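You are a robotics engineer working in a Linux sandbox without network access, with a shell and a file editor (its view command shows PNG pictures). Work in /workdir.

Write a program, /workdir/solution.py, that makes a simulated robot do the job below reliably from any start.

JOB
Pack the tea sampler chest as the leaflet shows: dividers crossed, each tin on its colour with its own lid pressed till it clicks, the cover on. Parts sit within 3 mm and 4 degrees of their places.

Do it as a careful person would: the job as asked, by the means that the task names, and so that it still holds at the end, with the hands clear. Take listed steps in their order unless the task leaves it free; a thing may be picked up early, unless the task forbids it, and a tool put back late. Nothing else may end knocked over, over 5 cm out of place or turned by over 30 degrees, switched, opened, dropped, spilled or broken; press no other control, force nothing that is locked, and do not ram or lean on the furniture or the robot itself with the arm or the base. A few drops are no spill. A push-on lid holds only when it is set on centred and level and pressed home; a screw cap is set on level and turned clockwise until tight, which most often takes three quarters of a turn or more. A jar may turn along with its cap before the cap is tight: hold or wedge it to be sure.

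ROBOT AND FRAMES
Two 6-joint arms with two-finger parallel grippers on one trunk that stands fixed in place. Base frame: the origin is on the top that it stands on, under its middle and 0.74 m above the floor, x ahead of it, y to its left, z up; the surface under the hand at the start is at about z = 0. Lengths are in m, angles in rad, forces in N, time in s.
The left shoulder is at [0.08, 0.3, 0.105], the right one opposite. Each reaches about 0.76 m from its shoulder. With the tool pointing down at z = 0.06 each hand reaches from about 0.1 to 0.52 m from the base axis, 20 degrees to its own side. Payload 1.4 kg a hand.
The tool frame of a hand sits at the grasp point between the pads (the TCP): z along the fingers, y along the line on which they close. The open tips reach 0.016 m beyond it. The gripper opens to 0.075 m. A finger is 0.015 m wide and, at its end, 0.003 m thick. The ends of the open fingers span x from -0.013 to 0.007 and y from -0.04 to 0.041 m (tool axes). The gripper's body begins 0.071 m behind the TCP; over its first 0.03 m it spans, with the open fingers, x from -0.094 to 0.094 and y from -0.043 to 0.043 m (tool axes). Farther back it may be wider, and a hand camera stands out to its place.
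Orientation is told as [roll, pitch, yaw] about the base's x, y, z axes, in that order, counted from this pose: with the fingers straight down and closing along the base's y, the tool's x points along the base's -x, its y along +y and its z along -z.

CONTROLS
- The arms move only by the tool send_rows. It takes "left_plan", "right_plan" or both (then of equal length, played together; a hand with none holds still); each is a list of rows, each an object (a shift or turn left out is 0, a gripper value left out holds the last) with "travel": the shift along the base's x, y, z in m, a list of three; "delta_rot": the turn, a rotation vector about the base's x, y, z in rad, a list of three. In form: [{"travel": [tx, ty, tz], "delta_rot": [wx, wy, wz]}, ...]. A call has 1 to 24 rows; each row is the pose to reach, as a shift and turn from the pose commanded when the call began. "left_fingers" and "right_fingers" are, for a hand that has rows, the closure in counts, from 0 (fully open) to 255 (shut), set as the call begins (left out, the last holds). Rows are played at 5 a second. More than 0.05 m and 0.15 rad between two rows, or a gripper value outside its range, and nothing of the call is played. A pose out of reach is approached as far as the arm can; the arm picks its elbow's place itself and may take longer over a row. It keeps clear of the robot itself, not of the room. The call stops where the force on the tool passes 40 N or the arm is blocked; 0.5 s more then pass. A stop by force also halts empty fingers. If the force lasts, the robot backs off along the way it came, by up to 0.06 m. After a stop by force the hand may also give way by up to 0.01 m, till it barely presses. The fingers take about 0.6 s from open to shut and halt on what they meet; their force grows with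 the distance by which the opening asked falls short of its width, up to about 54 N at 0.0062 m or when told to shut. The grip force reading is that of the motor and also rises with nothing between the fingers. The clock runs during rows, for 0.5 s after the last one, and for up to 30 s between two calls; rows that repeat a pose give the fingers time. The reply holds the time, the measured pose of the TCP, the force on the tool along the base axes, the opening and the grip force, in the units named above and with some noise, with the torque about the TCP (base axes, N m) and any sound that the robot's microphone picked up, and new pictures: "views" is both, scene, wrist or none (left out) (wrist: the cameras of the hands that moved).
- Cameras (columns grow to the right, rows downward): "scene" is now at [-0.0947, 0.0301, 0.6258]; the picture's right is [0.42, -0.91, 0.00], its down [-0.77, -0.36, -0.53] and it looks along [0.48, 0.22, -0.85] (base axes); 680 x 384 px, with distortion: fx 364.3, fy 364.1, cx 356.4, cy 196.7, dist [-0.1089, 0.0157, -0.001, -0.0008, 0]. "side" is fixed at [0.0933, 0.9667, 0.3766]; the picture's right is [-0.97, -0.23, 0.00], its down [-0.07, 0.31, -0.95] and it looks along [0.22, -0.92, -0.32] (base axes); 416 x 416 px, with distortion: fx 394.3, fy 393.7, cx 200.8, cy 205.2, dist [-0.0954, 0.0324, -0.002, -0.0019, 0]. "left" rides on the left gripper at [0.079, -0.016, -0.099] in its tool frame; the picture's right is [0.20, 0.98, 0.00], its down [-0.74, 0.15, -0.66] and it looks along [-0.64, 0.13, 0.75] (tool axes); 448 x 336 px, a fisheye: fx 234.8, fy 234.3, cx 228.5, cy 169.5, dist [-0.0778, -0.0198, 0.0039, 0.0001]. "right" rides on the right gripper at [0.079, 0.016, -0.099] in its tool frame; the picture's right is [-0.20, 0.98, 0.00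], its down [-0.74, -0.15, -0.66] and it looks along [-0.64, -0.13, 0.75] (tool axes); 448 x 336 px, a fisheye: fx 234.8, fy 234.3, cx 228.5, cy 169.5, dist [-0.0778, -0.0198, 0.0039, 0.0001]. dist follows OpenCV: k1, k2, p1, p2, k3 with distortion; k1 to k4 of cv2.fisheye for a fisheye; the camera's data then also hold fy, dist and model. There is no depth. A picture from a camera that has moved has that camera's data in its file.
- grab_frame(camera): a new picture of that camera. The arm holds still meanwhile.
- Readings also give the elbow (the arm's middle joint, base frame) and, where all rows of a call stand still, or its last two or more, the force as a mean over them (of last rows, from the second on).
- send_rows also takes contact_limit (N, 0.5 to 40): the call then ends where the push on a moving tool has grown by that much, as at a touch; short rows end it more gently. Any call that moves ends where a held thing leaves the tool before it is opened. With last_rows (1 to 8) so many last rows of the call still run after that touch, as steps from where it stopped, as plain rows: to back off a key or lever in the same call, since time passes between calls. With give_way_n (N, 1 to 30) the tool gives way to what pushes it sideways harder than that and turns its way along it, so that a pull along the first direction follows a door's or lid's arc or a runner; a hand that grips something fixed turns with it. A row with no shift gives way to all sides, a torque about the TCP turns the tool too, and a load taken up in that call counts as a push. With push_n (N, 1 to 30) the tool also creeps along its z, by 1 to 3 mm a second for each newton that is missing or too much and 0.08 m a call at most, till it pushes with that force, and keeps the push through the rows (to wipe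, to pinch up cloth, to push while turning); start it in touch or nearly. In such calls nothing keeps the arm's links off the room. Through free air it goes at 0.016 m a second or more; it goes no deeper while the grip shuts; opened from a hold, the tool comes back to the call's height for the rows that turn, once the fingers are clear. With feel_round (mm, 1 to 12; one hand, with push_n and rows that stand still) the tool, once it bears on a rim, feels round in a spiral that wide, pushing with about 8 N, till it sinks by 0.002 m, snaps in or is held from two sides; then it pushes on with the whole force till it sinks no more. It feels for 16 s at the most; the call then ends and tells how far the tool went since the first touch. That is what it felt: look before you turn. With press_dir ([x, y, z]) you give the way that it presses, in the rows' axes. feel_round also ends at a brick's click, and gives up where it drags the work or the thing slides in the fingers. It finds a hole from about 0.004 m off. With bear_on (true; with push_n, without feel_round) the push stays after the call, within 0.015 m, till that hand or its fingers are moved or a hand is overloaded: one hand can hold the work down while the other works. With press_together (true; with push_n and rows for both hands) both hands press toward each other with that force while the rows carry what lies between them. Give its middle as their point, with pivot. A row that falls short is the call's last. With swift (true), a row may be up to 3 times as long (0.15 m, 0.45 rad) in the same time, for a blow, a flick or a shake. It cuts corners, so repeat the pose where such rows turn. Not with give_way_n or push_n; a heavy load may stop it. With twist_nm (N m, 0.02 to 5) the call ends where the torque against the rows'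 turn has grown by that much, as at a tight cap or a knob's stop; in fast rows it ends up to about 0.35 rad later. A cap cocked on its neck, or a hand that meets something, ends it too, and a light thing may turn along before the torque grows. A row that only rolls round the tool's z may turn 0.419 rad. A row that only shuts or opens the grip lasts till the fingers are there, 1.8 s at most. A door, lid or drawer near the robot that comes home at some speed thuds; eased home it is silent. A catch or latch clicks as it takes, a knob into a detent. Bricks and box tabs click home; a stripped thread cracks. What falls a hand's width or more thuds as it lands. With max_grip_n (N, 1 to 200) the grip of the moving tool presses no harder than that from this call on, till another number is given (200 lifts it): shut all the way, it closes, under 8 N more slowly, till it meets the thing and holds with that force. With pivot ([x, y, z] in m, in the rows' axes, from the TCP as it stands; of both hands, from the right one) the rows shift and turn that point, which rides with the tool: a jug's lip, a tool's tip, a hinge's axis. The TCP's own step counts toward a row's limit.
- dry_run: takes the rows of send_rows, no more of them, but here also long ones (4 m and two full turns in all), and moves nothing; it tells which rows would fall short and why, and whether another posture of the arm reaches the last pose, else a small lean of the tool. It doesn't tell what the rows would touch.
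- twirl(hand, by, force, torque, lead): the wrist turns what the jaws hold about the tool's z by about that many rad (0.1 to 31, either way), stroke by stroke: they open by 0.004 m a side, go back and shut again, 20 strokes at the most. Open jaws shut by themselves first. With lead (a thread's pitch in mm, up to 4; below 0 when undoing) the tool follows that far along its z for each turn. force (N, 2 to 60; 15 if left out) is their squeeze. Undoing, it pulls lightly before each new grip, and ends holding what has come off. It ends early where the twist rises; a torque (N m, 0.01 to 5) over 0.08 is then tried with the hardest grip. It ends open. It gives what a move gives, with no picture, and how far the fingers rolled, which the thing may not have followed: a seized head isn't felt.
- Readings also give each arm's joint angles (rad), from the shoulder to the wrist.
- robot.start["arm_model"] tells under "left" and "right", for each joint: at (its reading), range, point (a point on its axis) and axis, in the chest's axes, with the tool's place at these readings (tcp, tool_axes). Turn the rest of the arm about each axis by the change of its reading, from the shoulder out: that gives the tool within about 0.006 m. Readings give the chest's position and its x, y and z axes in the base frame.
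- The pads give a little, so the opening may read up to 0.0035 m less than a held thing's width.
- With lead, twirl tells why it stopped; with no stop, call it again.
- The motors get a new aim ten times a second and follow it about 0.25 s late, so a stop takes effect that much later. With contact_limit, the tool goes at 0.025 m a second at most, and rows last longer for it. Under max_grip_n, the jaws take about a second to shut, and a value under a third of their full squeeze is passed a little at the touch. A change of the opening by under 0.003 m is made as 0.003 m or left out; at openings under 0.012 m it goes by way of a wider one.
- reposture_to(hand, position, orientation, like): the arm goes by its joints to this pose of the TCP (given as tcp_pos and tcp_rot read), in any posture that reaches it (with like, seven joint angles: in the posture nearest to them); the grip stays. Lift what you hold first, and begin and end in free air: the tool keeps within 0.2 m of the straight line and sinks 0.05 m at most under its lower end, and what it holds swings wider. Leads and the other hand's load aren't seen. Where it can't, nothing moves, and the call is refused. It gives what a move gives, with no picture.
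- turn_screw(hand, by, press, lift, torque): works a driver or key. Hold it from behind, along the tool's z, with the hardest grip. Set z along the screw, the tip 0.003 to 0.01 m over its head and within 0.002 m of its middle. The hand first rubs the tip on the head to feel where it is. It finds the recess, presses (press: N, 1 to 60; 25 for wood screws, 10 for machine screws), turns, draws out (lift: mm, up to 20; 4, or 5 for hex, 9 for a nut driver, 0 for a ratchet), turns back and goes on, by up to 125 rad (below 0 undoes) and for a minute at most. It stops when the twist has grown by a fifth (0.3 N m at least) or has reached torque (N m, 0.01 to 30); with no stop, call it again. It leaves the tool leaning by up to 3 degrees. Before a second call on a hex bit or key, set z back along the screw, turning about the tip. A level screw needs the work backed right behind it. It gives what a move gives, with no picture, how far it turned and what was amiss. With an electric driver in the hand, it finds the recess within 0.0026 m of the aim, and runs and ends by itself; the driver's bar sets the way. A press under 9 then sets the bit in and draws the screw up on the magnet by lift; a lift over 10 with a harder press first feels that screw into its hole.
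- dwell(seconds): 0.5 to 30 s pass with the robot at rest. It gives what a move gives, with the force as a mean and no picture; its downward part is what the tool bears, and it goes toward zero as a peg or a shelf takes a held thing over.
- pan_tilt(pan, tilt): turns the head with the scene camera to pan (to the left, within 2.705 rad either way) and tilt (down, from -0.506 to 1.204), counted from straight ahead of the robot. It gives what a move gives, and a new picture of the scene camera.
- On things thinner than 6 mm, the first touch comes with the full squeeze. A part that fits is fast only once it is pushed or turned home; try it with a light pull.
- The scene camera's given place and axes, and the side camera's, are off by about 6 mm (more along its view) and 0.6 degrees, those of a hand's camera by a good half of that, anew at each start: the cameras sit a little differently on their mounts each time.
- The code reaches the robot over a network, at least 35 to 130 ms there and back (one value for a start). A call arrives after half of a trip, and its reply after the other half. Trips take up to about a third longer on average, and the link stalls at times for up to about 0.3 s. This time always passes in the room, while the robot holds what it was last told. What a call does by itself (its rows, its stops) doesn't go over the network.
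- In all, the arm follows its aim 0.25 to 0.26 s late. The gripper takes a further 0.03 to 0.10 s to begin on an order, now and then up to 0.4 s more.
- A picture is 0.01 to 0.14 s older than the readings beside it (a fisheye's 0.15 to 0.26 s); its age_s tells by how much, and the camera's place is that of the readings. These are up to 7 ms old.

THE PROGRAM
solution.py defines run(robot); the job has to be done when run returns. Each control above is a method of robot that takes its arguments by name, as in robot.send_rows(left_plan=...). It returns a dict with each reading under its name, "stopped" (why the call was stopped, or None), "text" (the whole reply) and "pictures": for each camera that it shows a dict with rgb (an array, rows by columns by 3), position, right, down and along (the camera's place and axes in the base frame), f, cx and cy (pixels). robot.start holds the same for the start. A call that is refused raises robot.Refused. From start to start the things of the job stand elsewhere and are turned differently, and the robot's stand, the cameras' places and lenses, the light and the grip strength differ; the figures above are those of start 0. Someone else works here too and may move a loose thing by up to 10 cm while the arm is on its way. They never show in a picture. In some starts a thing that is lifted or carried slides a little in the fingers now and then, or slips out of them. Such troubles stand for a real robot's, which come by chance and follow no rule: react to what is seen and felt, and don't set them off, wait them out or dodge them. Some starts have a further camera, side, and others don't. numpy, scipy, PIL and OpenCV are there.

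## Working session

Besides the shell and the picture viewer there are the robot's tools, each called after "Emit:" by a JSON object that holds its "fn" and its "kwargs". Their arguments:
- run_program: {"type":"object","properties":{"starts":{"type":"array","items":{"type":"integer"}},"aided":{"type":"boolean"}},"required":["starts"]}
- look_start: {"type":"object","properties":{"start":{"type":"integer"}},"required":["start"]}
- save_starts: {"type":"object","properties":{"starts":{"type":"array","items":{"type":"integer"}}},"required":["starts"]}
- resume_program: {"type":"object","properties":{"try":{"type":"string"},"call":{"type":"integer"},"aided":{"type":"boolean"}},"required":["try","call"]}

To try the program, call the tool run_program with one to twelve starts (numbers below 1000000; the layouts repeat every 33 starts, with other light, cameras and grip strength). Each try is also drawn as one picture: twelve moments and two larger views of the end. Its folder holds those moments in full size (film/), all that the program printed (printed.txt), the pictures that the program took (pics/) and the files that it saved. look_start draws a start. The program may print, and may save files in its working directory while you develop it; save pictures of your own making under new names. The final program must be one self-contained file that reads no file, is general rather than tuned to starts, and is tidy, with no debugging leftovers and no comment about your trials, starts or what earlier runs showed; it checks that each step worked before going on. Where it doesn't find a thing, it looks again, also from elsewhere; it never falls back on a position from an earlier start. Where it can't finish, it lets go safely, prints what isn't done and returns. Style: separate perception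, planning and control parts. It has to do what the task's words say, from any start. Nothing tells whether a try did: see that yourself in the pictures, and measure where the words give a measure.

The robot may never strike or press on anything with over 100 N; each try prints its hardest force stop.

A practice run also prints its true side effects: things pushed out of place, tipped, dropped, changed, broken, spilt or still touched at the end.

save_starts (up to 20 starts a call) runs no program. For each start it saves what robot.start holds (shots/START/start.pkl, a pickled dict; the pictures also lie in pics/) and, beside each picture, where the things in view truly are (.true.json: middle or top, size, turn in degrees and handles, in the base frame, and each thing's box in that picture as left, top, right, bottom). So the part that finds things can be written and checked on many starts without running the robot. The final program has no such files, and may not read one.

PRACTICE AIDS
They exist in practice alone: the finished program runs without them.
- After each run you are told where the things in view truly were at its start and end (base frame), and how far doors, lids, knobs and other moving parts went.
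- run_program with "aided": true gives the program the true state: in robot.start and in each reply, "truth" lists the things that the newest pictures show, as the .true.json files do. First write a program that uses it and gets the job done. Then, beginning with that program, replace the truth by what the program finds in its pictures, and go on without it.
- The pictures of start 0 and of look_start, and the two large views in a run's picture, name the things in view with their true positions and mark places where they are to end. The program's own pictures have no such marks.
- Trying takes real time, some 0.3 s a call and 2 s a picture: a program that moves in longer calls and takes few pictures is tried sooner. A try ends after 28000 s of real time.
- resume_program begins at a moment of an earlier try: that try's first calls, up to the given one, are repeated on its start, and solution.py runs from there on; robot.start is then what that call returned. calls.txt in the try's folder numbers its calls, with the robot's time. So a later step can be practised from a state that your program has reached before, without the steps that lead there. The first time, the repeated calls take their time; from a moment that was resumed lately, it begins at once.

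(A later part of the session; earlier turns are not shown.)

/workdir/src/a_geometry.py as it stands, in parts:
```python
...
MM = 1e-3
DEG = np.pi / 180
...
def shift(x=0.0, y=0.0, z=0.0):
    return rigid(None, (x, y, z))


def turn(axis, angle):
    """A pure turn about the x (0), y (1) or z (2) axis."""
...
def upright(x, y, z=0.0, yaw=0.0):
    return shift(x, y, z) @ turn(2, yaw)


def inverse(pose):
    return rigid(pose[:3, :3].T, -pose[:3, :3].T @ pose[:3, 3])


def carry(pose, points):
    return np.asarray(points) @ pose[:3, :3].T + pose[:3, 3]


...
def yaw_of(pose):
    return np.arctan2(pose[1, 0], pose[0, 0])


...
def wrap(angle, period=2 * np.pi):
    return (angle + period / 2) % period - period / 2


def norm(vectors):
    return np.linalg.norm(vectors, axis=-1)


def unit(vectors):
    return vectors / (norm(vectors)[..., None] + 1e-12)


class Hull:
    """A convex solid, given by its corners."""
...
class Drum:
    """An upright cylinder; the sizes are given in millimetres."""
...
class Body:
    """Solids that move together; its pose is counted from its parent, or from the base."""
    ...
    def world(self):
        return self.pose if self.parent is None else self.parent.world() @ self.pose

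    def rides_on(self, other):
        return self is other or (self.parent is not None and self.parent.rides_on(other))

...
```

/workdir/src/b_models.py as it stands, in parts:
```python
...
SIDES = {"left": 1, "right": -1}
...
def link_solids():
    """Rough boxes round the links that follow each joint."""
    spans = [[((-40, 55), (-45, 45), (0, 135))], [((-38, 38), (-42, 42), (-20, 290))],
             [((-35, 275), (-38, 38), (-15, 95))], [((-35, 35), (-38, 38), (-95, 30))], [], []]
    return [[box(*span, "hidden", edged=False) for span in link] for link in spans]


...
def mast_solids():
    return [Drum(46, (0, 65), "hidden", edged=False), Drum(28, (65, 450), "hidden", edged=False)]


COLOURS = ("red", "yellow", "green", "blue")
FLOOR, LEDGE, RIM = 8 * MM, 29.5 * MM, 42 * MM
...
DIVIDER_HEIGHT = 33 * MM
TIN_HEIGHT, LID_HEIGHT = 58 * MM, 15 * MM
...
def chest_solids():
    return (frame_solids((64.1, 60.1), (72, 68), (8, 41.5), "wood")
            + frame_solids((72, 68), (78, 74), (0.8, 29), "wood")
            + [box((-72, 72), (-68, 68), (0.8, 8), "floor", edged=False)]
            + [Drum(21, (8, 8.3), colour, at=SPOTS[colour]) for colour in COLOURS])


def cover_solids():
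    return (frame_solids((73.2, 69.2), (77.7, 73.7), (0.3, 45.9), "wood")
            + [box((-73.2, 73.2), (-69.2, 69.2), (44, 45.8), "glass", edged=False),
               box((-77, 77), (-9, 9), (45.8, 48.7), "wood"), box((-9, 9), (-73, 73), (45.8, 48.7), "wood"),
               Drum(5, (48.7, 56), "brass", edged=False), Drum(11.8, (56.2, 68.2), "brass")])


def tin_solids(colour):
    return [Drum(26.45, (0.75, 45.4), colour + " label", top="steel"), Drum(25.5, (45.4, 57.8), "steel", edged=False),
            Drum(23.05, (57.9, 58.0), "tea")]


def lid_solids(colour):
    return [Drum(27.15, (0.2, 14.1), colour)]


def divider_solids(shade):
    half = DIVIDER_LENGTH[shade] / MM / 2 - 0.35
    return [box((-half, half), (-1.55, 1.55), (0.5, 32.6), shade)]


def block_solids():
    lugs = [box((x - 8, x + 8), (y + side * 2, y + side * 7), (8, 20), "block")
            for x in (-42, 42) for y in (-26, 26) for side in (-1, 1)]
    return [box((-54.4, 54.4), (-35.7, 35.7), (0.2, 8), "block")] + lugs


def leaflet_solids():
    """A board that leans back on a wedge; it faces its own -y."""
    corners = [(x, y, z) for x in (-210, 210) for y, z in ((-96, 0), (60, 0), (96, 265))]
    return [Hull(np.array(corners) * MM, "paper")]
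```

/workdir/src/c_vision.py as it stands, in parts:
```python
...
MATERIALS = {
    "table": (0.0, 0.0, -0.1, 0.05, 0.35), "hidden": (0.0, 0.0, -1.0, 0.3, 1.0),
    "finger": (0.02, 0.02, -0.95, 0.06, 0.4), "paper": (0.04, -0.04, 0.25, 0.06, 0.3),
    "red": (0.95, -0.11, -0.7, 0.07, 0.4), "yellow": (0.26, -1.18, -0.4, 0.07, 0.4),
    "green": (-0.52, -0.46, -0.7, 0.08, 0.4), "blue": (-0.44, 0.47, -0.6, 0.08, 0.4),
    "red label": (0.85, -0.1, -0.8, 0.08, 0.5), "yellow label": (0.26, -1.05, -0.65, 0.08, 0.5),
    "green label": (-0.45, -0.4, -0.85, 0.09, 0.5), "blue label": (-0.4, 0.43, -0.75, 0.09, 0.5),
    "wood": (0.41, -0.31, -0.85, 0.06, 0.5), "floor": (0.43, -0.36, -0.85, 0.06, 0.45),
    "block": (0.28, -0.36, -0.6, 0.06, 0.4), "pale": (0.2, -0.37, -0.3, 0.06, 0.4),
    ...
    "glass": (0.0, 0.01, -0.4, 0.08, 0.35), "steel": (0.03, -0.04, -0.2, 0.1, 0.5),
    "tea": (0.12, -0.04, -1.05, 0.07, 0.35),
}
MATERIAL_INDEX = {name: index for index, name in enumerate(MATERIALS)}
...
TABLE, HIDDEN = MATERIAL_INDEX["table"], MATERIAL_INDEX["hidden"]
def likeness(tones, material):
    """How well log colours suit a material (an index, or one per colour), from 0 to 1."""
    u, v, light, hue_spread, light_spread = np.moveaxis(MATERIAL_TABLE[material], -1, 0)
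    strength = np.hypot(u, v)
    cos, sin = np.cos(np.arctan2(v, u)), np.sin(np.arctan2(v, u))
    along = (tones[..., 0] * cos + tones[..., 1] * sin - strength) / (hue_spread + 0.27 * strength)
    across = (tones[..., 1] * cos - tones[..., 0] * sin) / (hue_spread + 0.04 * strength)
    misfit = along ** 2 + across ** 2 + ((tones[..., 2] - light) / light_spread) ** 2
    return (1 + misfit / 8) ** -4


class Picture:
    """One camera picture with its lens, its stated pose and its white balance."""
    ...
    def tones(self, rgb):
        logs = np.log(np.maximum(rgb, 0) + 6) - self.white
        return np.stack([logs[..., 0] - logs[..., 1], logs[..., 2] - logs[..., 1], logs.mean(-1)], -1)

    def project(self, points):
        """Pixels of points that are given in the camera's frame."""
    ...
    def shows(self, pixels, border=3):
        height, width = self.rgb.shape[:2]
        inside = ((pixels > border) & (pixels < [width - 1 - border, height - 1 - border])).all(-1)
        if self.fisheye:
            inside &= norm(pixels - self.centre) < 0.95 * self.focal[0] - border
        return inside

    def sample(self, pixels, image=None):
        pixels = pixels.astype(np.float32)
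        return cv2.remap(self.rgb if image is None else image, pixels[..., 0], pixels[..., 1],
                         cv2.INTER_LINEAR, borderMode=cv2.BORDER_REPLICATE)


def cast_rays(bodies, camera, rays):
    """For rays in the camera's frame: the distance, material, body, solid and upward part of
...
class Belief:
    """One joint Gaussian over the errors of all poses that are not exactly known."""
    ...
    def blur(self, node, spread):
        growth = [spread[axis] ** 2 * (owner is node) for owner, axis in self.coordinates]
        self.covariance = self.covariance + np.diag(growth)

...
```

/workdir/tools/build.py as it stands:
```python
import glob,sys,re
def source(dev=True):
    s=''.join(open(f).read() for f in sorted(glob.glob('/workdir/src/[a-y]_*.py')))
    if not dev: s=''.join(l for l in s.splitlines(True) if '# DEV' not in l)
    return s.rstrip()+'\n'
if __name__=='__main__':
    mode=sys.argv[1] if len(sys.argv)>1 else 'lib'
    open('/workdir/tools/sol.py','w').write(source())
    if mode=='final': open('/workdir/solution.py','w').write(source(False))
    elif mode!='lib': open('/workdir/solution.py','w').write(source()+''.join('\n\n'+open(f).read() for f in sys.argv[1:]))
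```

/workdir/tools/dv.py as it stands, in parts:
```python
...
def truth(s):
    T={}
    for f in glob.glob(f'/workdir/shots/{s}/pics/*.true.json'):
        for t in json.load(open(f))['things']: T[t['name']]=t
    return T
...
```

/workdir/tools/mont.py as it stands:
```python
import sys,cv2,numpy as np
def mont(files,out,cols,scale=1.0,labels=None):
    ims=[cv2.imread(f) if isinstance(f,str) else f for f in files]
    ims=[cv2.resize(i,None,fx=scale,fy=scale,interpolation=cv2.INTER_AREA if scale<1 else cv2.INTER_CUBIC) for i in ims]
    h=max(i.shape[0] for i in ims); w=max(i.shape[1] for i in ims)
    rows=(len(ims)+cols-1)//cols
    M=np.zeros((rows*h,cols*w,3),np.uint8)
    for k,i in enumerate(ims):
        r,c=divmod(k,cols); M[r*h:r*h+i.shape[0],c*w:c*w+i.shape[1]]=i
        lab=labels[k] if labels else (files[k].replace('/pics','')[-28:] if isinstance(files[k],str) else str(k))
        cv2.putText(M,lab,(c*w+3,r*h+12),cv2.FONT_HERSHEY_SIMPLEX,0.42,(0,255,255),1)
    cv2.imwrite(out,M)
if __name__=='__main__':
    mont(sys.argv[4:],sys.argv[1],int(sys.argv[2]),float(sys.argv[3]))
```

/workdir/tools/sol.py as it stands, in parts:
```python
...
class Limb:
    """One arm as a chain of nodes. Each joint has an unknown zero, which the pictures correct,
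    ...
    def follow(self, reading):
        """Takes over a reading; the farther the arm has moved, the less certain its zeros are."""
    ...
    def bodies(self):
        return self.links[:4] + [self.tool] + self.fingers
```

View /workdir/tmp/m.png

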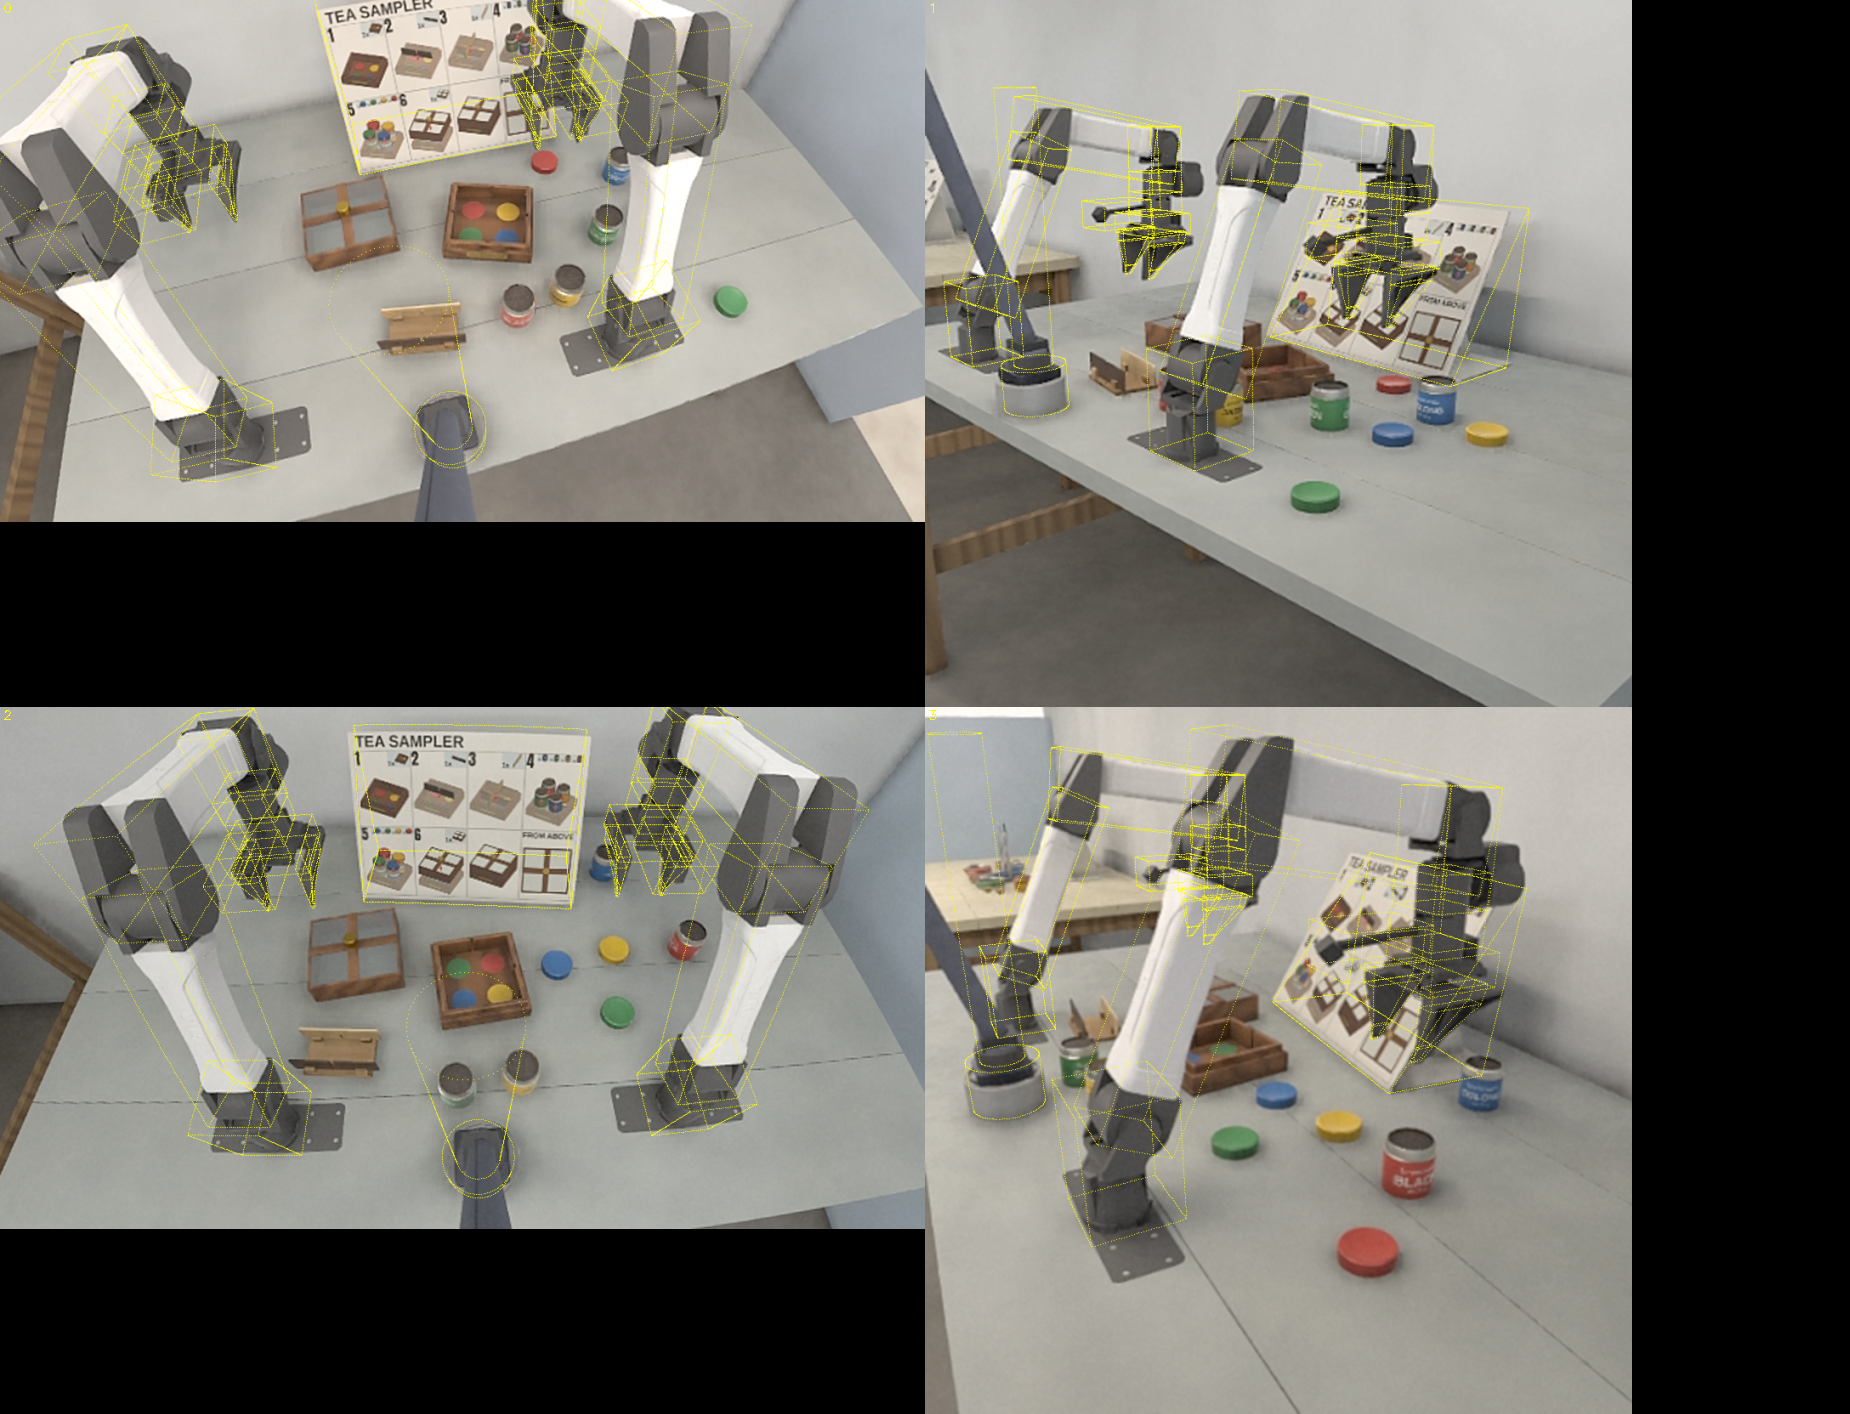

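```bash
cd /workdir && python3 - <<'E'
m=open('src/b_models.py').read()
m=m.replace('''[((-35, 275), (-38, 38), (-15, 95))], [((-35, 35), (-38, 38), (-95, 30))], [], []]''','''[((-35, 275), (-36, 36), (-5, 100))], [((-35, 75), (-35, 35), (-105, 30))], [], []]''')
m=m.replace('''[Drum(46, (0, 65), "hidden", edged=False), Drum(28, (65, 450), "hidden", edged=False)]''','''[Drum(46, (0, 65), "hidden", edged=False), Drum(32, (65, 150), "hidden", edged=False)]''')
m+='''@dataclass(frozen=True)
class Kind:
    """What the things of one kind share: the angle after which they look the same (0 if they
    are round), their height, and how far below their top the fingertips hold them."""
    period: float
    height: float
    grip_depth: float = 0.0


LEAFLET, CHEST, BLOCK = Kind(2 * np.pi, 0.265), Kind(2 * np.pi, RIM), Kind(2 * np.pi, 0.02)
DIVIDER, COVER = Kind(np.pi, DIVIDER_HEIGHT, 0.013), Kind(np.pi, 0.069, 0.009)
TIN, LID = Kind(0.0, TIN_HEIGHT, 0.016), Kind(0.0, LID_HEIGHT, 0.009)


class Thing(Body):
    def __init__(self, name, kind, solids, pose=None, parent=None):
        super().__init__(name, solids, pose, parent)
        self.kind = kind


def make_things():
    """All things by name, in the order in which they are looked for."""
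    things = [Thing("leaflet", LEAFLET, leaflet_solids()), Thing("chest", CHEST, chest_solids()),
              Thing("cover", COVER, cover_solids()), Thing("block", BLOCK, block_solids())]
    things += [Thing(shade + " divider", DIVIDER, divider_solids(shade), shift(0, y, FLOOR), things[3])
               for shade, y in (("dark", -0.026), ("pale", 0.026))]
    things += [Thing(colour + " tin", TIN, tin_solids(colour)) for colour in COLOURS]
    things += [Thing(colour + " lid", LID, lid_solids(colour)) for colour in COLOURS]
    return {thing.name: thing for thing in things}


'''
open('src/b_models.py','w').write(m)
s=open('src/c_vision.py').read()
s+='''class TableMap:
    """A picture laid flat on the table top, in which things are sought by their colours."""

    CELL, CORNER, SHAPE = 3 * MM, np.array([-0.15, -0.78]), (360, 520)

    def __init__(self, picture, camera):
        self.camera = camera.world()
        self.rays = self._rays(np.indices(self.SHAPE).transpose(1, 2, 0) * self.CELL + self.CORNER)
        pixels = picture.project(self.rays)
        self.seen = picture.shows(pixels) & (self.rays[..., 2] > 0.1)
        self.tones = picture.tones(picture.sample(pixels))
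        self.layers = {}

    def _rays(self, spots):
        return unit(carry(inverse(self.camera), np.concatenate([spots, 0 * spots[..., :1]], -1)))

    def _layer(self, material):
        if material not in self.layers:
            self.layers[material] = (likeness(self.tones, material) * self.seen).astype(np.float32)
        return self.layers[material]

    def _seeds(self, thing, known, count):
        """Cells where much of the thing's main colour lies that no known body accounts for."""
        evidence = self._layer(MATERIAL_INDEX[thing.solids[0].material]).copy()
        cells = evidence > 0.2
        cells[cells] = cast_rays(known, self.camera, self.rays[cells])[2] < 0
        width = int(1.2 * thing.size / self.CELL)
        evidence = cv2.blur(evidence * cells, (width, width))
        seeds = []
        while len(seeds) < count and evidence.max() > 0.025:
            seeds.append(np.array(np.unravel_index(evidence.argmax(), self.SHAPE)))
            cv2.circle(evidence, seeds[-1][::-1].tolist(), int(0.9 * width), 0, -1)
        return seeds

    def _match(self, thing, parts, seed):
        """The score and pose of the best match of the thing's silhouette near a seed."""
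        stride = max(1, int(thing.size / 14 / self.CELL))
        eye, shrink = self.camera[:3, 3], 1 - thing.middle[2] / self.camera[2, 3]
        centre = eye[:2] + (seed * self.CELL + self.CORNER - eye[:2]) * shrink
        slant = norm(centre - eye[:2]) / eye[2]
        half = int((thing.size + slant * thing.middle[2]) / shrink / self.CELL / stride) + 2
        slide = int(0.75 * thing.size / self.CELL / stride)
        span = np.arange(-half - slide, half + slide + 1) * stride
        cells = seed + np.stack(np.meshgrid(span, span, indexing="ij"), -1)
        rays = self._rays(cells[slide:-slide, slide:-slide] * self.CELL + self.CORNER)
        windows, best = {}, (0.0, None)
        for yaw in np.arange(0, thing.kind.period + 1e-3, 10 * DEG):
            thing.pose = upright(*centre, 0, yaw)
            material = cast_rays(parts, self.camera, rays.reshape(-1, 3))[1].reshape(rays.shape[:2])
            inside = (material != TABLE).astype(np.uint8)
            ring = cv2.dilate(inside, np.ones((5, 5), np.uint8)) - inside
            score, total = 0, 0
            for index in np.unique(material[material != TABLE]):
                if index not in windows:
                    smooth = cv2.blur(self._layer(index), (stride, stride))
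                    windows[index] = cv2.remap(smooth, cells[..., ::-1].astype(np.float32), None, cv2.INTER_NEAREST)
                mask = (material == index).astype(np.float32)
                template = mask / mask.sum()
                if index == MATERIAL_INDEX[thing.solids[0].material]:
                    template = template - 0.7 * ring / max(ring.sum(), 1)
                weight = mask.sum() ** 0.4
                score = score + weight * cv2.matchTemplate(windows[index], template.astype(np.float32), cv2.TM_CCORR)
                total += weight
            if total and score.max() / total > best[0]:
                step = (np.array(np.unravel_index(score.argmax(), score.shape)) - slide) * stride * self.CELL
                best = score.max() / total, upright(*(centre + step * shrink), 0, yaw)
        return best

    def candidates(self, thing, parts, known):
        """Likely poses of a thing, with the parts that ride on it, the best first."""
        pose = thing.pose
        matches = [self._match(thing, parts, seed) for seed in self._seeds(thing, known, 4)]
        thing.pose = pose
        return sorted((match for match in matches if match[0] > 0.1), key=lambda match: -match[0])


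'''
open('src/c_vision.py','w').write(s)
E
cat > tmp/t10.py <<'E'
import sys; sys.path.insert(0,'tools')
from dv import *
TN={'chest':'sampler chest','cover':'chest cover','block':'divider block','leaflet':'leaflet','dark divider':'dark divider','pale divider':'pale divider'}
for c in COLOURS: TN[c+' tin']=c+' tea tin';TN[c+' lid']=c+' tin lid'
if __name__=='__main__':
 for s in map(int,sys.argv[1:]):
    d=pickle.load(open(f'shots/{s}/start.pkl','rb'));B=Belief();L=[Limb(h,B) for h in SIDES];T=truth(s)
    for l in L: l.follow(d)
    pic=Picture(d['pictures']['scene']);cam=Body('cam',(),pic.pose);t0=time.time();M=TableMap(pic,cam);th=make_things();known=L[0].bodies()+L[1].bodies();out=[]
    for n,t in th.items():
        if t.parent: continue
        parts=[p for p in th.values() if p.rides_on(t)]
        C=M.candidates(t,parts,known);tr=T.get(TN[n])
        def e(p): return '%d/%d'%(norm(p[:2,3]-tr['centre'][:2])*1e3,wrap(yaw_of(p)-tr['yaw']*DEG,t.kind.period)/DEG if t.kind.period else 0) if tr else '?'
        out.append(n+': '+' '.join('%.2f(%s)'%(sc,e(p)) for sc,p in C[:2]))
        if C and tr and norm(C[0][1][:2,3]-tr['centre'][:2])<.04: t.pose=C[0][1];known+=parts
    print(s,'%.1fs'%(time.time()-t0),' | '.join(out))
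E
python3 tmp/t10.py 0 1 2 3 4 5 6 7 8 9 10 11 20
```

```text
0 2.3s leaflet: 0.44(606/-88) 0.39(103/-178) | chest: 0.61(23/-4) 0.60(19/-4) | cover: 0.45(72/-3) 0.30(210/6) | block: 0.23(476/-22) 0.22(451/-13) | red tin: 0.72(12/0) 0.44(21/0) | yellow tin: 0.34(382/0) 0.33(376/0) | green tin: 0.71(14/0) 0.30(288/0) | blue tin: 0.68(13/0) 0.34(216/0) | red lid: 0.75(13/0) 0.53(9/0) | yellow lid: 0.70(8/0) 0.50(8/0) | green lid: 0.73(12/0) 0.55(16/0) | blue lid: 0.74(8/0) 0.58(7/0)
1 2.3s leaflet: 0.42(101/-175) 0.41(624/-65) | chest: 0.62(7/1) 0.34(27/1) | cover: 0.66(9/0) 0.38(75/0) | block: 0.71(5/0) 0.21(617/-180) | red tin: 0.66(7/0) 0.36(329/0) | yellow tin: 0.71(8/0) 0.42(171/0) | green tin: 0.40(338/0) 0.38(336/0) | blue tin: 0.43(446/0) 0.41(449/0) | red lid: 0.74(5/0) 0.57(12/0) | yellow lid: 0.70(8/0) 0.68(7/0) | green lid: 0.74(9/0) 0.55(15/0) | blue lid: 0.72(9/0) 0.57(9/0)
2 2.1s leaflet: 0.43(89/176) 0.41(660/-83) | chest: 0.62(8/-1) 0.45(21/-1) | cover: 0.65(6/0) 0.41(86/-9) | block: 0.64(4/2) 0.54(14/2) | red tin: 0.65(8/0) 0.40(301/0) | yellow tin: 0.67(7/0) 0.30(117/0) | green tin: 0.54(11/0) 0.30(196/0) | blue tin: 0.63(6/0) 0.52(4/0) | red lid: 0.69(6/0) 0.52(13/0) | yellow lid: 0.65(6/0) 0.57(12/0) | green lid: 0.65(5/0) 0.65(5/0) | blue lid: 0.71(7/0) 0.60(3/0)
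3 2.1s leaflet: 0.36(118/171) 0.34(636/90) | chest: 0.61(7/0) 0.58(8/0) | cover: 0.67(1/0) 0.20(532/9) | block: 0.71(1/0) 0.31(640/130) | red tin: 0.45(345/0) 0.27(532/0) | yellow tin: 0.66(6/0) 0.24(545/0) | green tin: 0.67(7/0) 0.31(247/0) | blue tin: 0.66(8/0) 0.28(622/0) | red lid: 0.70(6/0) 0.53(14/0) | yellow lid:  | green lid: 0.62(11/0) 0.49(13/0) | blue lid: 
4 2.0s leaflet: 0.41(96/-167) 0.39(650/-77) | chest: 0.62(7/-4) 0.28(52/-84) | cover: 0.64(8/0) 0.33(119/-80) | block: 0.66(8/-2) 0.61(3/-2) | red tin: 0.71(7/0) 0.33(426/0) | yellow tin: 0.73(7/0) 0.37(260/0) | green tin: 0.69(6/0) 0.42(363/0) | blue tin: 0.45(393/0) 0.26(268/0) | red lid: 0.62(8/0) 0.48(14/0) | yellow lid: 0.69(8/0) 0.64(6/0) | green lid: 0.77(6/0) 0.75(6/0) | blue lid: 0.74(7/0) 0.52(1/0)
5 2.1s leaflet: 0.44(51/-171) 0.42(73/178) | chest: 0.64(12/-2) 0.61(13/-2) | cover: 0.65(11/-2) 0.32(102/17) | block: 0.74(10/0) 0.62(21/0) | red tin: 0.72(5/0) 0.39(147/0) | yellow tin: 0.67(9/0) 0.25(279/0) | green tin: 0.72(5/0) 0.31(60/0) | blue tin: 0.31(256/0) 0.25(150/0) | red lid: 0.77(7/0) 0.57(5/0) | yellow lid: 0.60(7/0) 0.49(1/0) | green lid: 0.74(6/0) 0.49(11/0) | blue lid: 0.33(19/0)
6 2.1s leaflet: 0.43(570/-89) 0.39(107/-179) | chest: 0.65(5/1) 0.64(5/1) | cover: 0.56(11/-4) 0.30(114/16) | block: 0.42(4/-5) 0.23(599/-175) | red tin: 0.73(0/0) 0.39(217/0) | yellow tin: 0.74(5/0) 0.33(24/0) | green tin: 0.76(2/0) 0.39(152/0) | blue tin: 0.68(5/0) 0.40(314/0) | red lid: 0.75(2/0) 0.64(4/0) | yellow lid: 0.59(3/0) 0.52(9/0) | green lid: 0.74(4/0) 0.48(9/0) | blue lid: 0.71(0/0) 0.49(12/0)
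7 2.1s leaflet: 0.44(549/-93) 0.36(638/-3) | chest: 0.61(8/-4) 0.59(8/-4) | cover: 0.44(81/9) 0.28(249/-21) | block: 0.23(621/-46) 0.23(623/-46) | red tin: 0.71(15/0) 0.59(12/0) | yellow tin: 0.66(3/0) 0.31(241/0) | green tin: 0.72(13/0) 0.39(110/0) | blue tin: 0.72(13/0) 0.43(290/0) | red lid: 0.71(7/0) 0.60(3/0) | yellow lid: 0.65(8/0) 0.53(3/0) | green lid: 0.78(11/0) 0.64(7/0) | blue lid: 0.76(10/0) 0.58(10/0)
8 2.1s leaflet: 0.43(27/179) 0.41(87/-171) | chest: 0.62(21/-1) 0.39(26/-1) | cover: 0.55(22/0) 0.55(16/0) | block: 0.52(18/0) 0.51(21/-9) | red tin: 0.42(434/0) 0.40(432/0) | yellow tin: 0.51(11/0) 0.32(140/0) | green tin: 0.64(18/0) 0.37(385/0) | blue tin: 0.71(16/0) 0.42(559/0) | red lid: 0.76(17/0) 0.53(17/0) | yellow lid: 0.67(15/0) 0.54(16/0) | green lid: 0.71(17/0) 0.46(29/0) | blue lid: 0.65(18/0) 0.65(18/0)
9 2.1s leaflet: 0.39(93/-173) 0.37(204/176) | chest: 0.64(2/-4) 0.51(10/-4) | cover: 0.63(2/2) 0.37(80/2) | block: 0.63(2/-6) 0.58(10/-6) | red tin: 0.68(2/0) 0.37(140/0) | yellow tin: 0.68(0/0) 0.35(149/0) | green tin: 0.37(89/0) 0.36(90/0) | blue tin: 0.71(1/0) 0.41(322/0) | red lid: 0.71(2/0) 0.47(11/0) | yellow lid: 0.63(3/0) 0.50(12/0) | green lid: 0.72(2/0) 0.65(5/0) | blue lid: 0.72(3/0) 0.49(12/0)
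10 2.4s leaflet: 0.45(480/-88) 0.31(141/142) | chest: 0.63(12/0) 0.62(7/0) | cover: 0.41(84/-85) 0.28(399/54) | block: 0.22(638/-47) 0.18(653/-127) | red tin: 0.72(8/0) 0.40(183/0) | yellow tin: 0.64(6/0) 0.36(321/0) | green tin: 0.72(6/0) 0.32(353/0) | blue tin: 0.67(7/0) 0.40(284/0) | red lid: 0.72(7/0) 0.60(11/0) | yellow lid: 0.69(8/0) 0.63(11/0) | green lid: 0.64(8/0) 0.53(2/0) | blue lid: 0.71(5/0) 0.48(6/0)
11 2.3s leaflet: 0.43(603/-96) 0.39(118/173) | chest: 0.59(6/-1) 0.53(16/-1) | cover: 0.61(13/0) 0.27(131/-80) | block: 0.65(8/-2) 0.24(580/-152) | red tin: 0.74(6/0) 0.44(220/0) | yellow tin: 0.66(8/0) 0.36(502/0) | green tin: 0.70(4/0) 0.34(311/0) | blue tin: 0.44(5/0) 0.34(30/0) | red lid: 0.76(7/0) 0.62(16/0) | yellow lid: 0.67(6/0) 0.52(9/0) | green lid: 0.76(6/0) 0.51(6/0) | blue lid: 0.66(6/0) 0.55(2/0)
20 2.4s leaflet: 0.40(476/-89) 0.38(522/-159) | chest: 0.48(4/-4) 0.31(22/5) | cover: 0.55(7/-1) 0.54(4/-1) | block: 0.36(3/-4) 0.36(3/-4) | red tin: 0.38(261/0) 0.31(249/0) | yellow tin: 0.67(5/0) 0.33(274/0) | green tin: 0.60(3/0) 0.35(208/0) | blue tin: 0.68(5/0) 0.50(6/0) | red lid: 0.55(4/0) 0.51(2/0) | yellow lid: 0.46(3/0) 0.38(8/0) | green lid: 0.68(4/0) 0.54(10/0) | blue lid: 0.36(3/0) 0.30(6/0)
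```

```bash
cd /workdir && cat > tmp/t11.py <<'E'
import sys; sys.path.insert(0,'tools')
from dv import *
ims=[]
for s,c in ((0,'yellow'),(1,'green'),(1,'blue'),(3,'red'),(4,'blue'),(8,'red'),(9,'green'),(31,'red'),(22,'blue'),(28,'red'),(13,'red'),(19,'red')):
    d=pickle.load(open(f'shots/{s}/start.pkl','rb'));pic=Picture(d['pictures']['scene']);t=truth(s)[c+' tea tin']
    u=pic.project(carry(inverse(pic.pose),t['centre'])).astype(int);im=np.pad(pic.rgb,((30,30),(30,30),(0,0)))[u[1]:u[1]+60,u[0]:u[0]+60].astype('uint8')
    ims.append(cv2.resize(im[:,:,::-1],None,fx=5,fy=5,interpolation=cv2.INTER_NEAREST))
    T=pic.tones(im.astype('float32'));sat=np.hypot(T[...,0],T[...,1]);o=np.argsort(-sat[15:50,15:45].ravel())[:40];print(s,c,np.median(T[15:50,15:45].reshape(-1,3)[o],0),MATERIALS[c+' label'][:3],T[24:29,28:32].mean((0,1)))
# leaflet face
F=[]
for s in (16,18,4):
    d=pickle.load(open(f'shots/{s}/start.pkl','rb'));pic=Picture(d['pictures']['scene']);t=truth(s)['leaflet'];P=upright(*t['centre'][:2],0,t['yaw']*DEG)
    v,x=np.meshgrid(np.arange(340,-20,-1),np.arange(-225,225),indexing='ij');L=np.hypot(192,265)
    X=np.stack([x,-96+192*v/L,265*v/L],-1)*MM
    F.append(pic.sample(pic.project(carry(inverse(pic.pose)@P,X))).astype('uint8')[:,:,::-1].copy())
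mont(ims,'tmp/m.png',6);a=cv2.imread('tmp/m.png');b=np.hstack(F);b=cv2.resize(b,None,fx=1800/1350,fy=1800/1350);cv2.imwrite('tmp/m.png',np.vstack([a,b]))
E
python3 tmp/t11.py
```

```text
0 yellow [ 0.21 -0.73 -0.2 ] (0.26, -1.05, -0.65) [ 0.11 -0.04 -0.82]
1 green [-0.25 -0.26 -0.47] (-0.45, -0.4, -0.85) [ 0.12 -0.04 -0.81]
1 blue [-0.18  0.28 -0.37] (-0.4, 0.43, -0.75) [ 0.12 -0.06 -0.85]
3 red [ 0.6  -0.07 -0.48] (0.85, -0.1, -0.8) [ 0.13 -0.05 -0.83]
4 blue [-0.13  0.23 -0.39] (-0.4, 0.43, -0.75) [ 0.12 -0.05 -0.85]
8 red [ 0.41 -0.05 -0.33] (0.85, -0.1, -0.8) [ 0.13 -0.05 -0.81]
9 green [-0.54 -0.45 -1.06] (-0.45, -0.4, -0.85) [ 0.09 -0.02 -1.01]
31 red [ 0.33 -0.05 -0.38] (0.85, -0.1, -0.8) [ 0.12 -0.05 -0.69]
22 blue [-0.13  0.24 -0.29] (-0.4, 0.43, -0.75) [ 0.11 -0.06 -0.68]
28 red [ 0.45 -0.07 -0.35] (0.85, -0.1, -0.8) [ 0.11 -0.04 -0.75]
13 red [ 0.58 -0.05 -0.45] (0.85, -0.1, -0.8) [ 0.12 -0.04 -0.82]
19 red [ 0.55 -0.05 -0.45] (0.85, -0.1, -0.8) [ 0.12 -0.05 -0.77]
```

View /workdir/tmp/m.png

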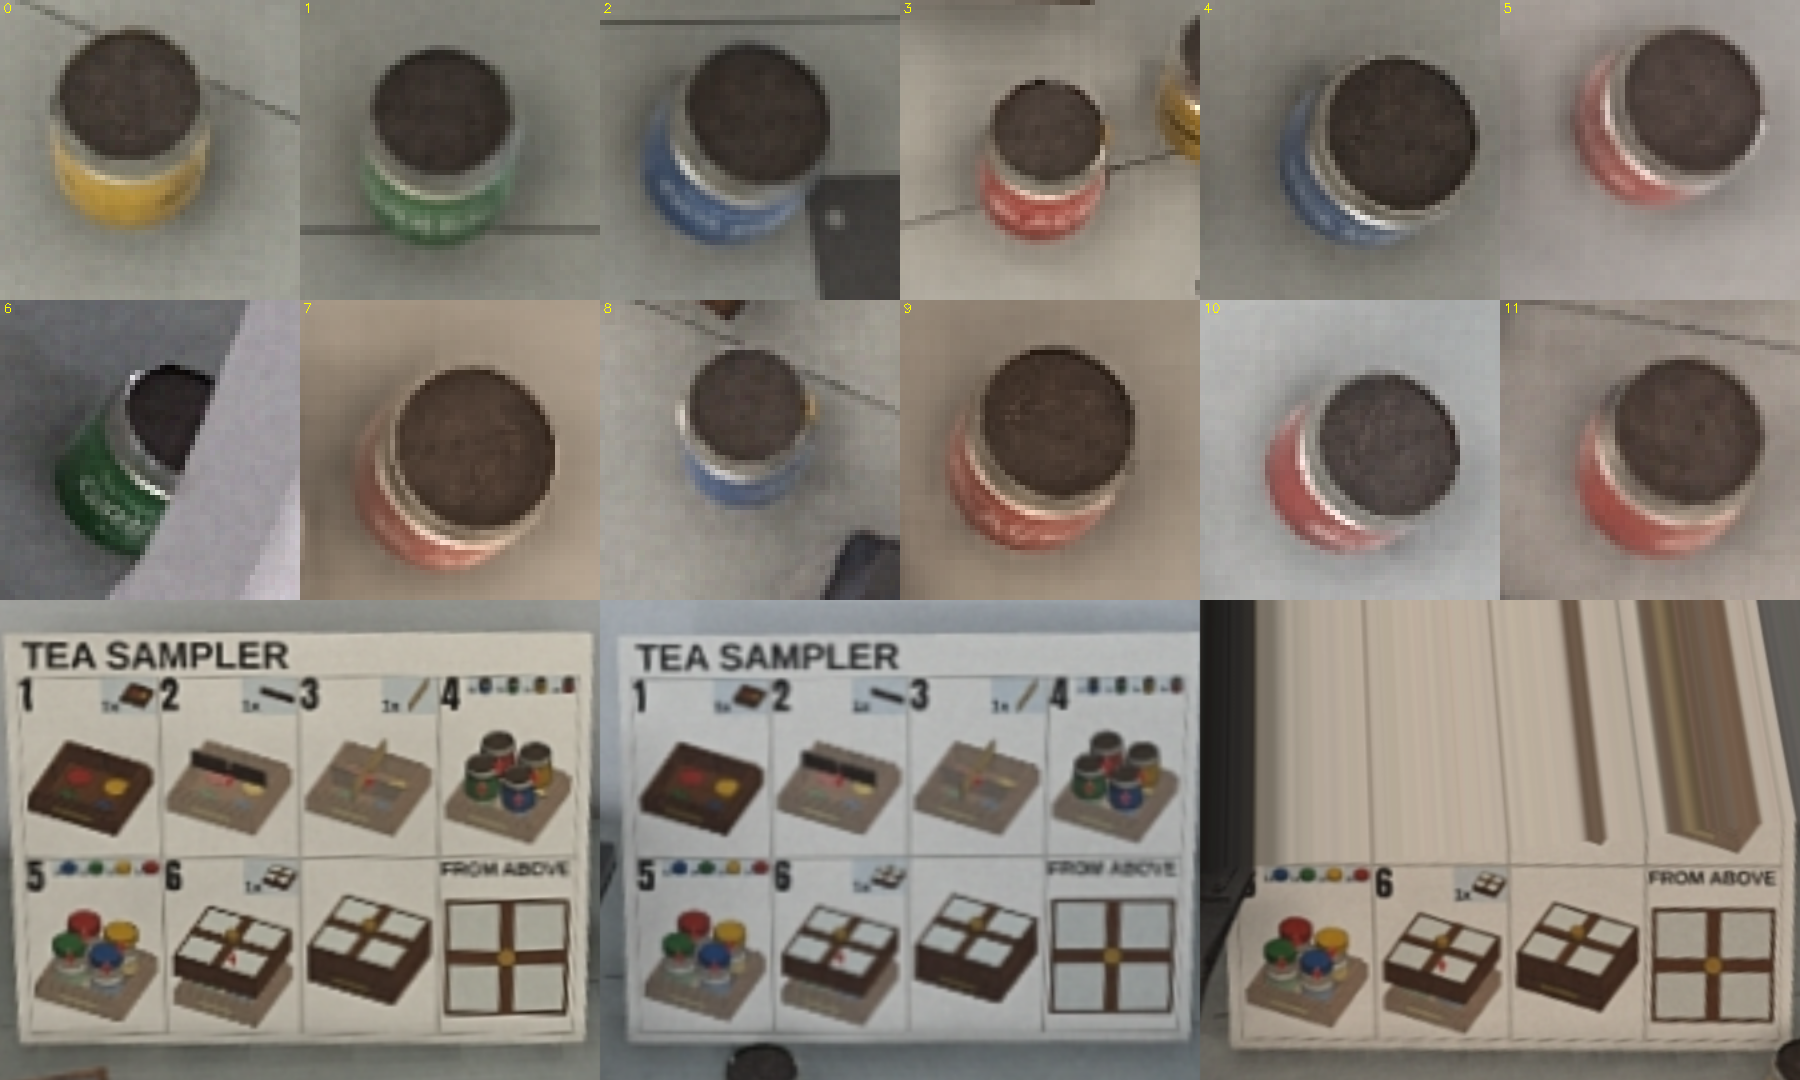

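```bash
cd /workdir && python3 - <<'E'
m=open('src/b_models.py').read()
a=m.index('def leaflet_solids');b=m.index('@dataclass')
m=m[:a]+'''def leaflet_solids():
    """Eight pictures on a board that leans back on a stand; it faces its own -y."""
    def plate(x, up, thickness, material, edged):
        corners = np.array(list(itertools.product(x, thickness, up))) * MM
        return Hull(carry(shift(0, -0.095) @ turn(0, -28 * DEG), corners), material, edged)
    panels = [plate((x - 36, x + 36), (up - 24, up + 24), (-0.5, 0), "print", False)
              for x in (-155, -52, 52, 155) for up in (60, 182)]
    stand = [(x, y, z) for x in (-195, 195) for y, z in ((-90, 0), (90, 0), (0, 170))]
    return panels + [plate((-210, 210), (0, 300), (0, 2), "paper", True),
                     Hull(np.array(stand) * MM, "hidden", edged=False)]


'''+m[b:]
m=m.replace('''    things = [Thing("leaflet", LEAFLET, leaflet_solids()), Thing("chest", CHEST, chest_solids()),
              Thing("cover", COVER, cover_solids()), Thing("block", BLOCK, block_solids())]
''','''    things = [Thing("chest", CHEST, chest_solids()), Thing("cover", COVER, cover_solids()),
              Thing("block", BLOCK, block_solids()), Thing("leaflet", LEAFLET, leaflet_solids())]
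''').replace('things[3])','things[2])')
open('src/b_models.py','w').write(m)
s=open('src/c_vision.py').read()
s=s.replace('''    "red label": (0.85, -0.1, -0.8, 0.08, 0.5), "yellow label": (0.26, -1.05, -0.65, 0.08, 0.5),
    "green label": (-0.45, -0.4, -0.85, 0.09, 0.5), "blue label": (-0.4, 0.43, -0.75, 0.09, 0.5),
''','''    "red label": (0.7, -0.09, -0.68, 0.08, 0.55), "yellow label": (0.24, -0.92, -0.55, 0.08, 0.55),
    "green label": (-0.38, -0.34, -0.75, 0.09, 0.55), "blue label": (-0.3, 0.37, -0.65, 0.09, 0.55),
''').replace('''    "tea": (0.12, -0.04, -1.05, 0.07, 0.35),''','''    "tea": (0.12, -0.04, -0.98, 0.07, 0.35), "print": (0.22, -0.2, -0.6, 0.12, 0.5),''')
s=s.replace('''    along = (tones[..., 0] * cos + tones[..., 1] * sin - strength) / (hue_spread + 0.27 * strength)
''','''    along = np.arcsinh((tones[..., 0] * cos + tones[..., 1] * sin) / 0.12) - np.arcsinh(strength / 0.12)
    along = along * np.hypot(0.12, strength) / (hue_spread + 0.27 * strength)
''')
open('src/c_vision.py','w').write(s)
E
python3 tmp/t10.py 0 1 3 4 5 7 8 9 10 20 22 31 | sed 's/| red lid.*//'
```

```text
0 2.6s chest: 0.62(23/-4) 0.60(19/-4) | cover: 0.44(72/-3) 0.33(592/76) | block: 0.19(476/-22) 0.18(451/-13) | leaflet: 0.67(659/-137) 0.66(104/162) | red tin: 0.77(12/0) 0.39(141/0) | yellow tin: 0.34(381/0) 0.32(383/0) | green tin: 0.72(11/0) 0.35(251/0) | blue tin: 0.69(12/0) 0.36(208/0) 
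1 2.6s chest: 0.62(7/1) 0.34(27/1) | cover: 0.65(6/0) 0.37(81/0) | block: 0.72(5/0) 0.60(12/0) | leaflet: 0.65(119/165) 0.61(198/144) | red tin: 0.73(7/0) 0.34(342/0) | yellow tin: 0.75(6/0) 0.41(173/0) | green tin: 0.39(340/0) 0.38(338/0) | blue tin: 0.70(8/0) 0.40(443/0) 
3 2.6s chest: 0.61(4/0) 0.52(11/0) | cover: 0.67(1/0) 0.18(522/78) | block: 0.72(1/0) 0.27(640/130) | leaflet: 0.65(347/-129) 0.64(215/171) | red tin: 0.42(346/0) 0.27(532/0) | yellow tin: 0.70(6/0) 0.24(532/0) | green tin: 0.71(7/0) 0.33(247/0) | blue tin: 0.69(9/0) 0.29(37/0) 
4 2.3s chest: 0.62(7/-4) 0.60(9/-4) | cover: 0.65(6/0) 0.32(120/-80) | block: 0.68(8/-2) 0.62(3/-2) | leaflet: 0.63(164/-167) 0.63(599/-36) | red tin: 0.75(6/0) 0.32(401/0) | yellow tin: 0.76(7/0) 0.34(166/0) | green tin: 0.75(6/0) 0.41(365/0) | blue tin: 0.41(395/0) 0.27(335/0) 
5 2.5s chest: 0.65(8/-2) 0.56(17/-2) | cover: 0.64(12/-2) 0.40(84/-2) | block: 0.76(10/0) 0.62(21/0) | leaflet: 0.68(149/167) 0.63(291/127) | red tin: 0.75(5/0) 0.37(150/0) | yellow tin: 0.70(9/0) 0.29(280/0) | green tin: 0.75(5/0) 0.32(94/0) | blue tin: 0.72(4/0) 0.30(258/0) 
7 2.4s chest: 0.60(5/-4) 0.58(11/-4) | cover: 0.43(81/9) 0.42(84/0) | block: 0.25(176/114) 0.21(420/23) | leaflet: 0.65(33/126) 0.63(46/117) | red tin: 0.70(15/0) 0.57(12/0) | yellow tin: 0.70(5/0) 0.33(261/0) | green tin: 0.75(13/0) 0.36(109/0) | blue tin: 0.72(11/0) 0.37(286/0) 
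8 2.5s chest: 0.62(21/-1) 0.34(42/18) | cover: 0.54(22/0) 0.31(103/-20) | block: 0.52(18/0) 0.50(20/-9) | leaflet: 0.63(606/-40) 0.63(138/179) | red tin: 0.38(435/0) 0.27(866/0) | yellow tin: 0.49(8/0) 0.30(157/0) | green tin: 0.65(18/0) 0.34(369/0) | blue tin: 0.77(16/0) 0.41(555/0) 
9 2.4s chest: 0.63(2/-4) 0.50(9/-4) | cover: 0.63(2/2) 0.37(86/2) | block: 0.64(2/-6) 0.61(6/-6) | leaflet: 0.68(193/126) 0.64(171/137) | red tin: 0.71(2/0) 0.33(138/0) | yellow tin: 0.72(0/0) 0.38(148/0) | green tin: 0.39(90/0) 0.38(89/0) | blue tin: 0.74(1/0) 0.37(327/0) 
10 2.5s chest: 0.62(7/0) 0.62(13/0) | cover: 0.40(84/-85) 0.38(84/4) | block: 0.34(39/-8) 0.27(205/91) | leaflet: 0.62(578/-28) 0.58(543/-88) | red tin: 0.75(8/0) 0.37(183/0) | yellow tin: 0.70(6/0) 0.37(321/0) | green tin: 0.75(6/0) 0.34(342/0) | blue tin: 0.74(7/0) 0.36(263/0) 
20 2.5s chest: 0.46(4/-4) 0.30(22/5) | cover: 0.54(7/-1) 0.53(4/-1) | block: 0.35(6/-4) 0.35(6/-4) | leaflet: 0.75(730/0) 0.63(857/40) | red tin: 0.38(261/0) 0.32(255/0) | yellow tin: 0.70(5/0) 0.33(274/0) | green tin: 0.65(3/0) 0.35(225/0) | blue tin: 0.71(2/0) 0.45(13/0) 
22 2.5s chest: 0.59(19/2) 0.59(17/2) | cover: 0.25(673/23) 0.22(254/-46) | block: 0.19(538/90) 0.17(483/30) | leaflet: 0.63(160/-167) 0.58(391/-126) | red tin: 0.75(11/0) 0.35(395/0) | yellow tin: 0.71(14/0) 0.29(480/0) | green tin: 0.72(19/0) 0.52(16/0) | blue tin: 0.38(397/0) 0.35(372/0) 
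31 2.4s chest: 0.68(8/-1) 0.67(10/-1) | cover: 0.65(14/-1) 0.65(17/-1) | block: 0.39(3/-9) 0.21(452/-9) | leaflet: 0.62(590/-138) 0.58(266/-178) | red tin: 0.36(347/0) 0.33(271/0) | yellow tin: 0.72(8/0) 0.33(290/0) | green tin: 0.73(4/0) 0.44(253/0) | blue tin: 0.39(331/0) 0.37(307/0) 
```

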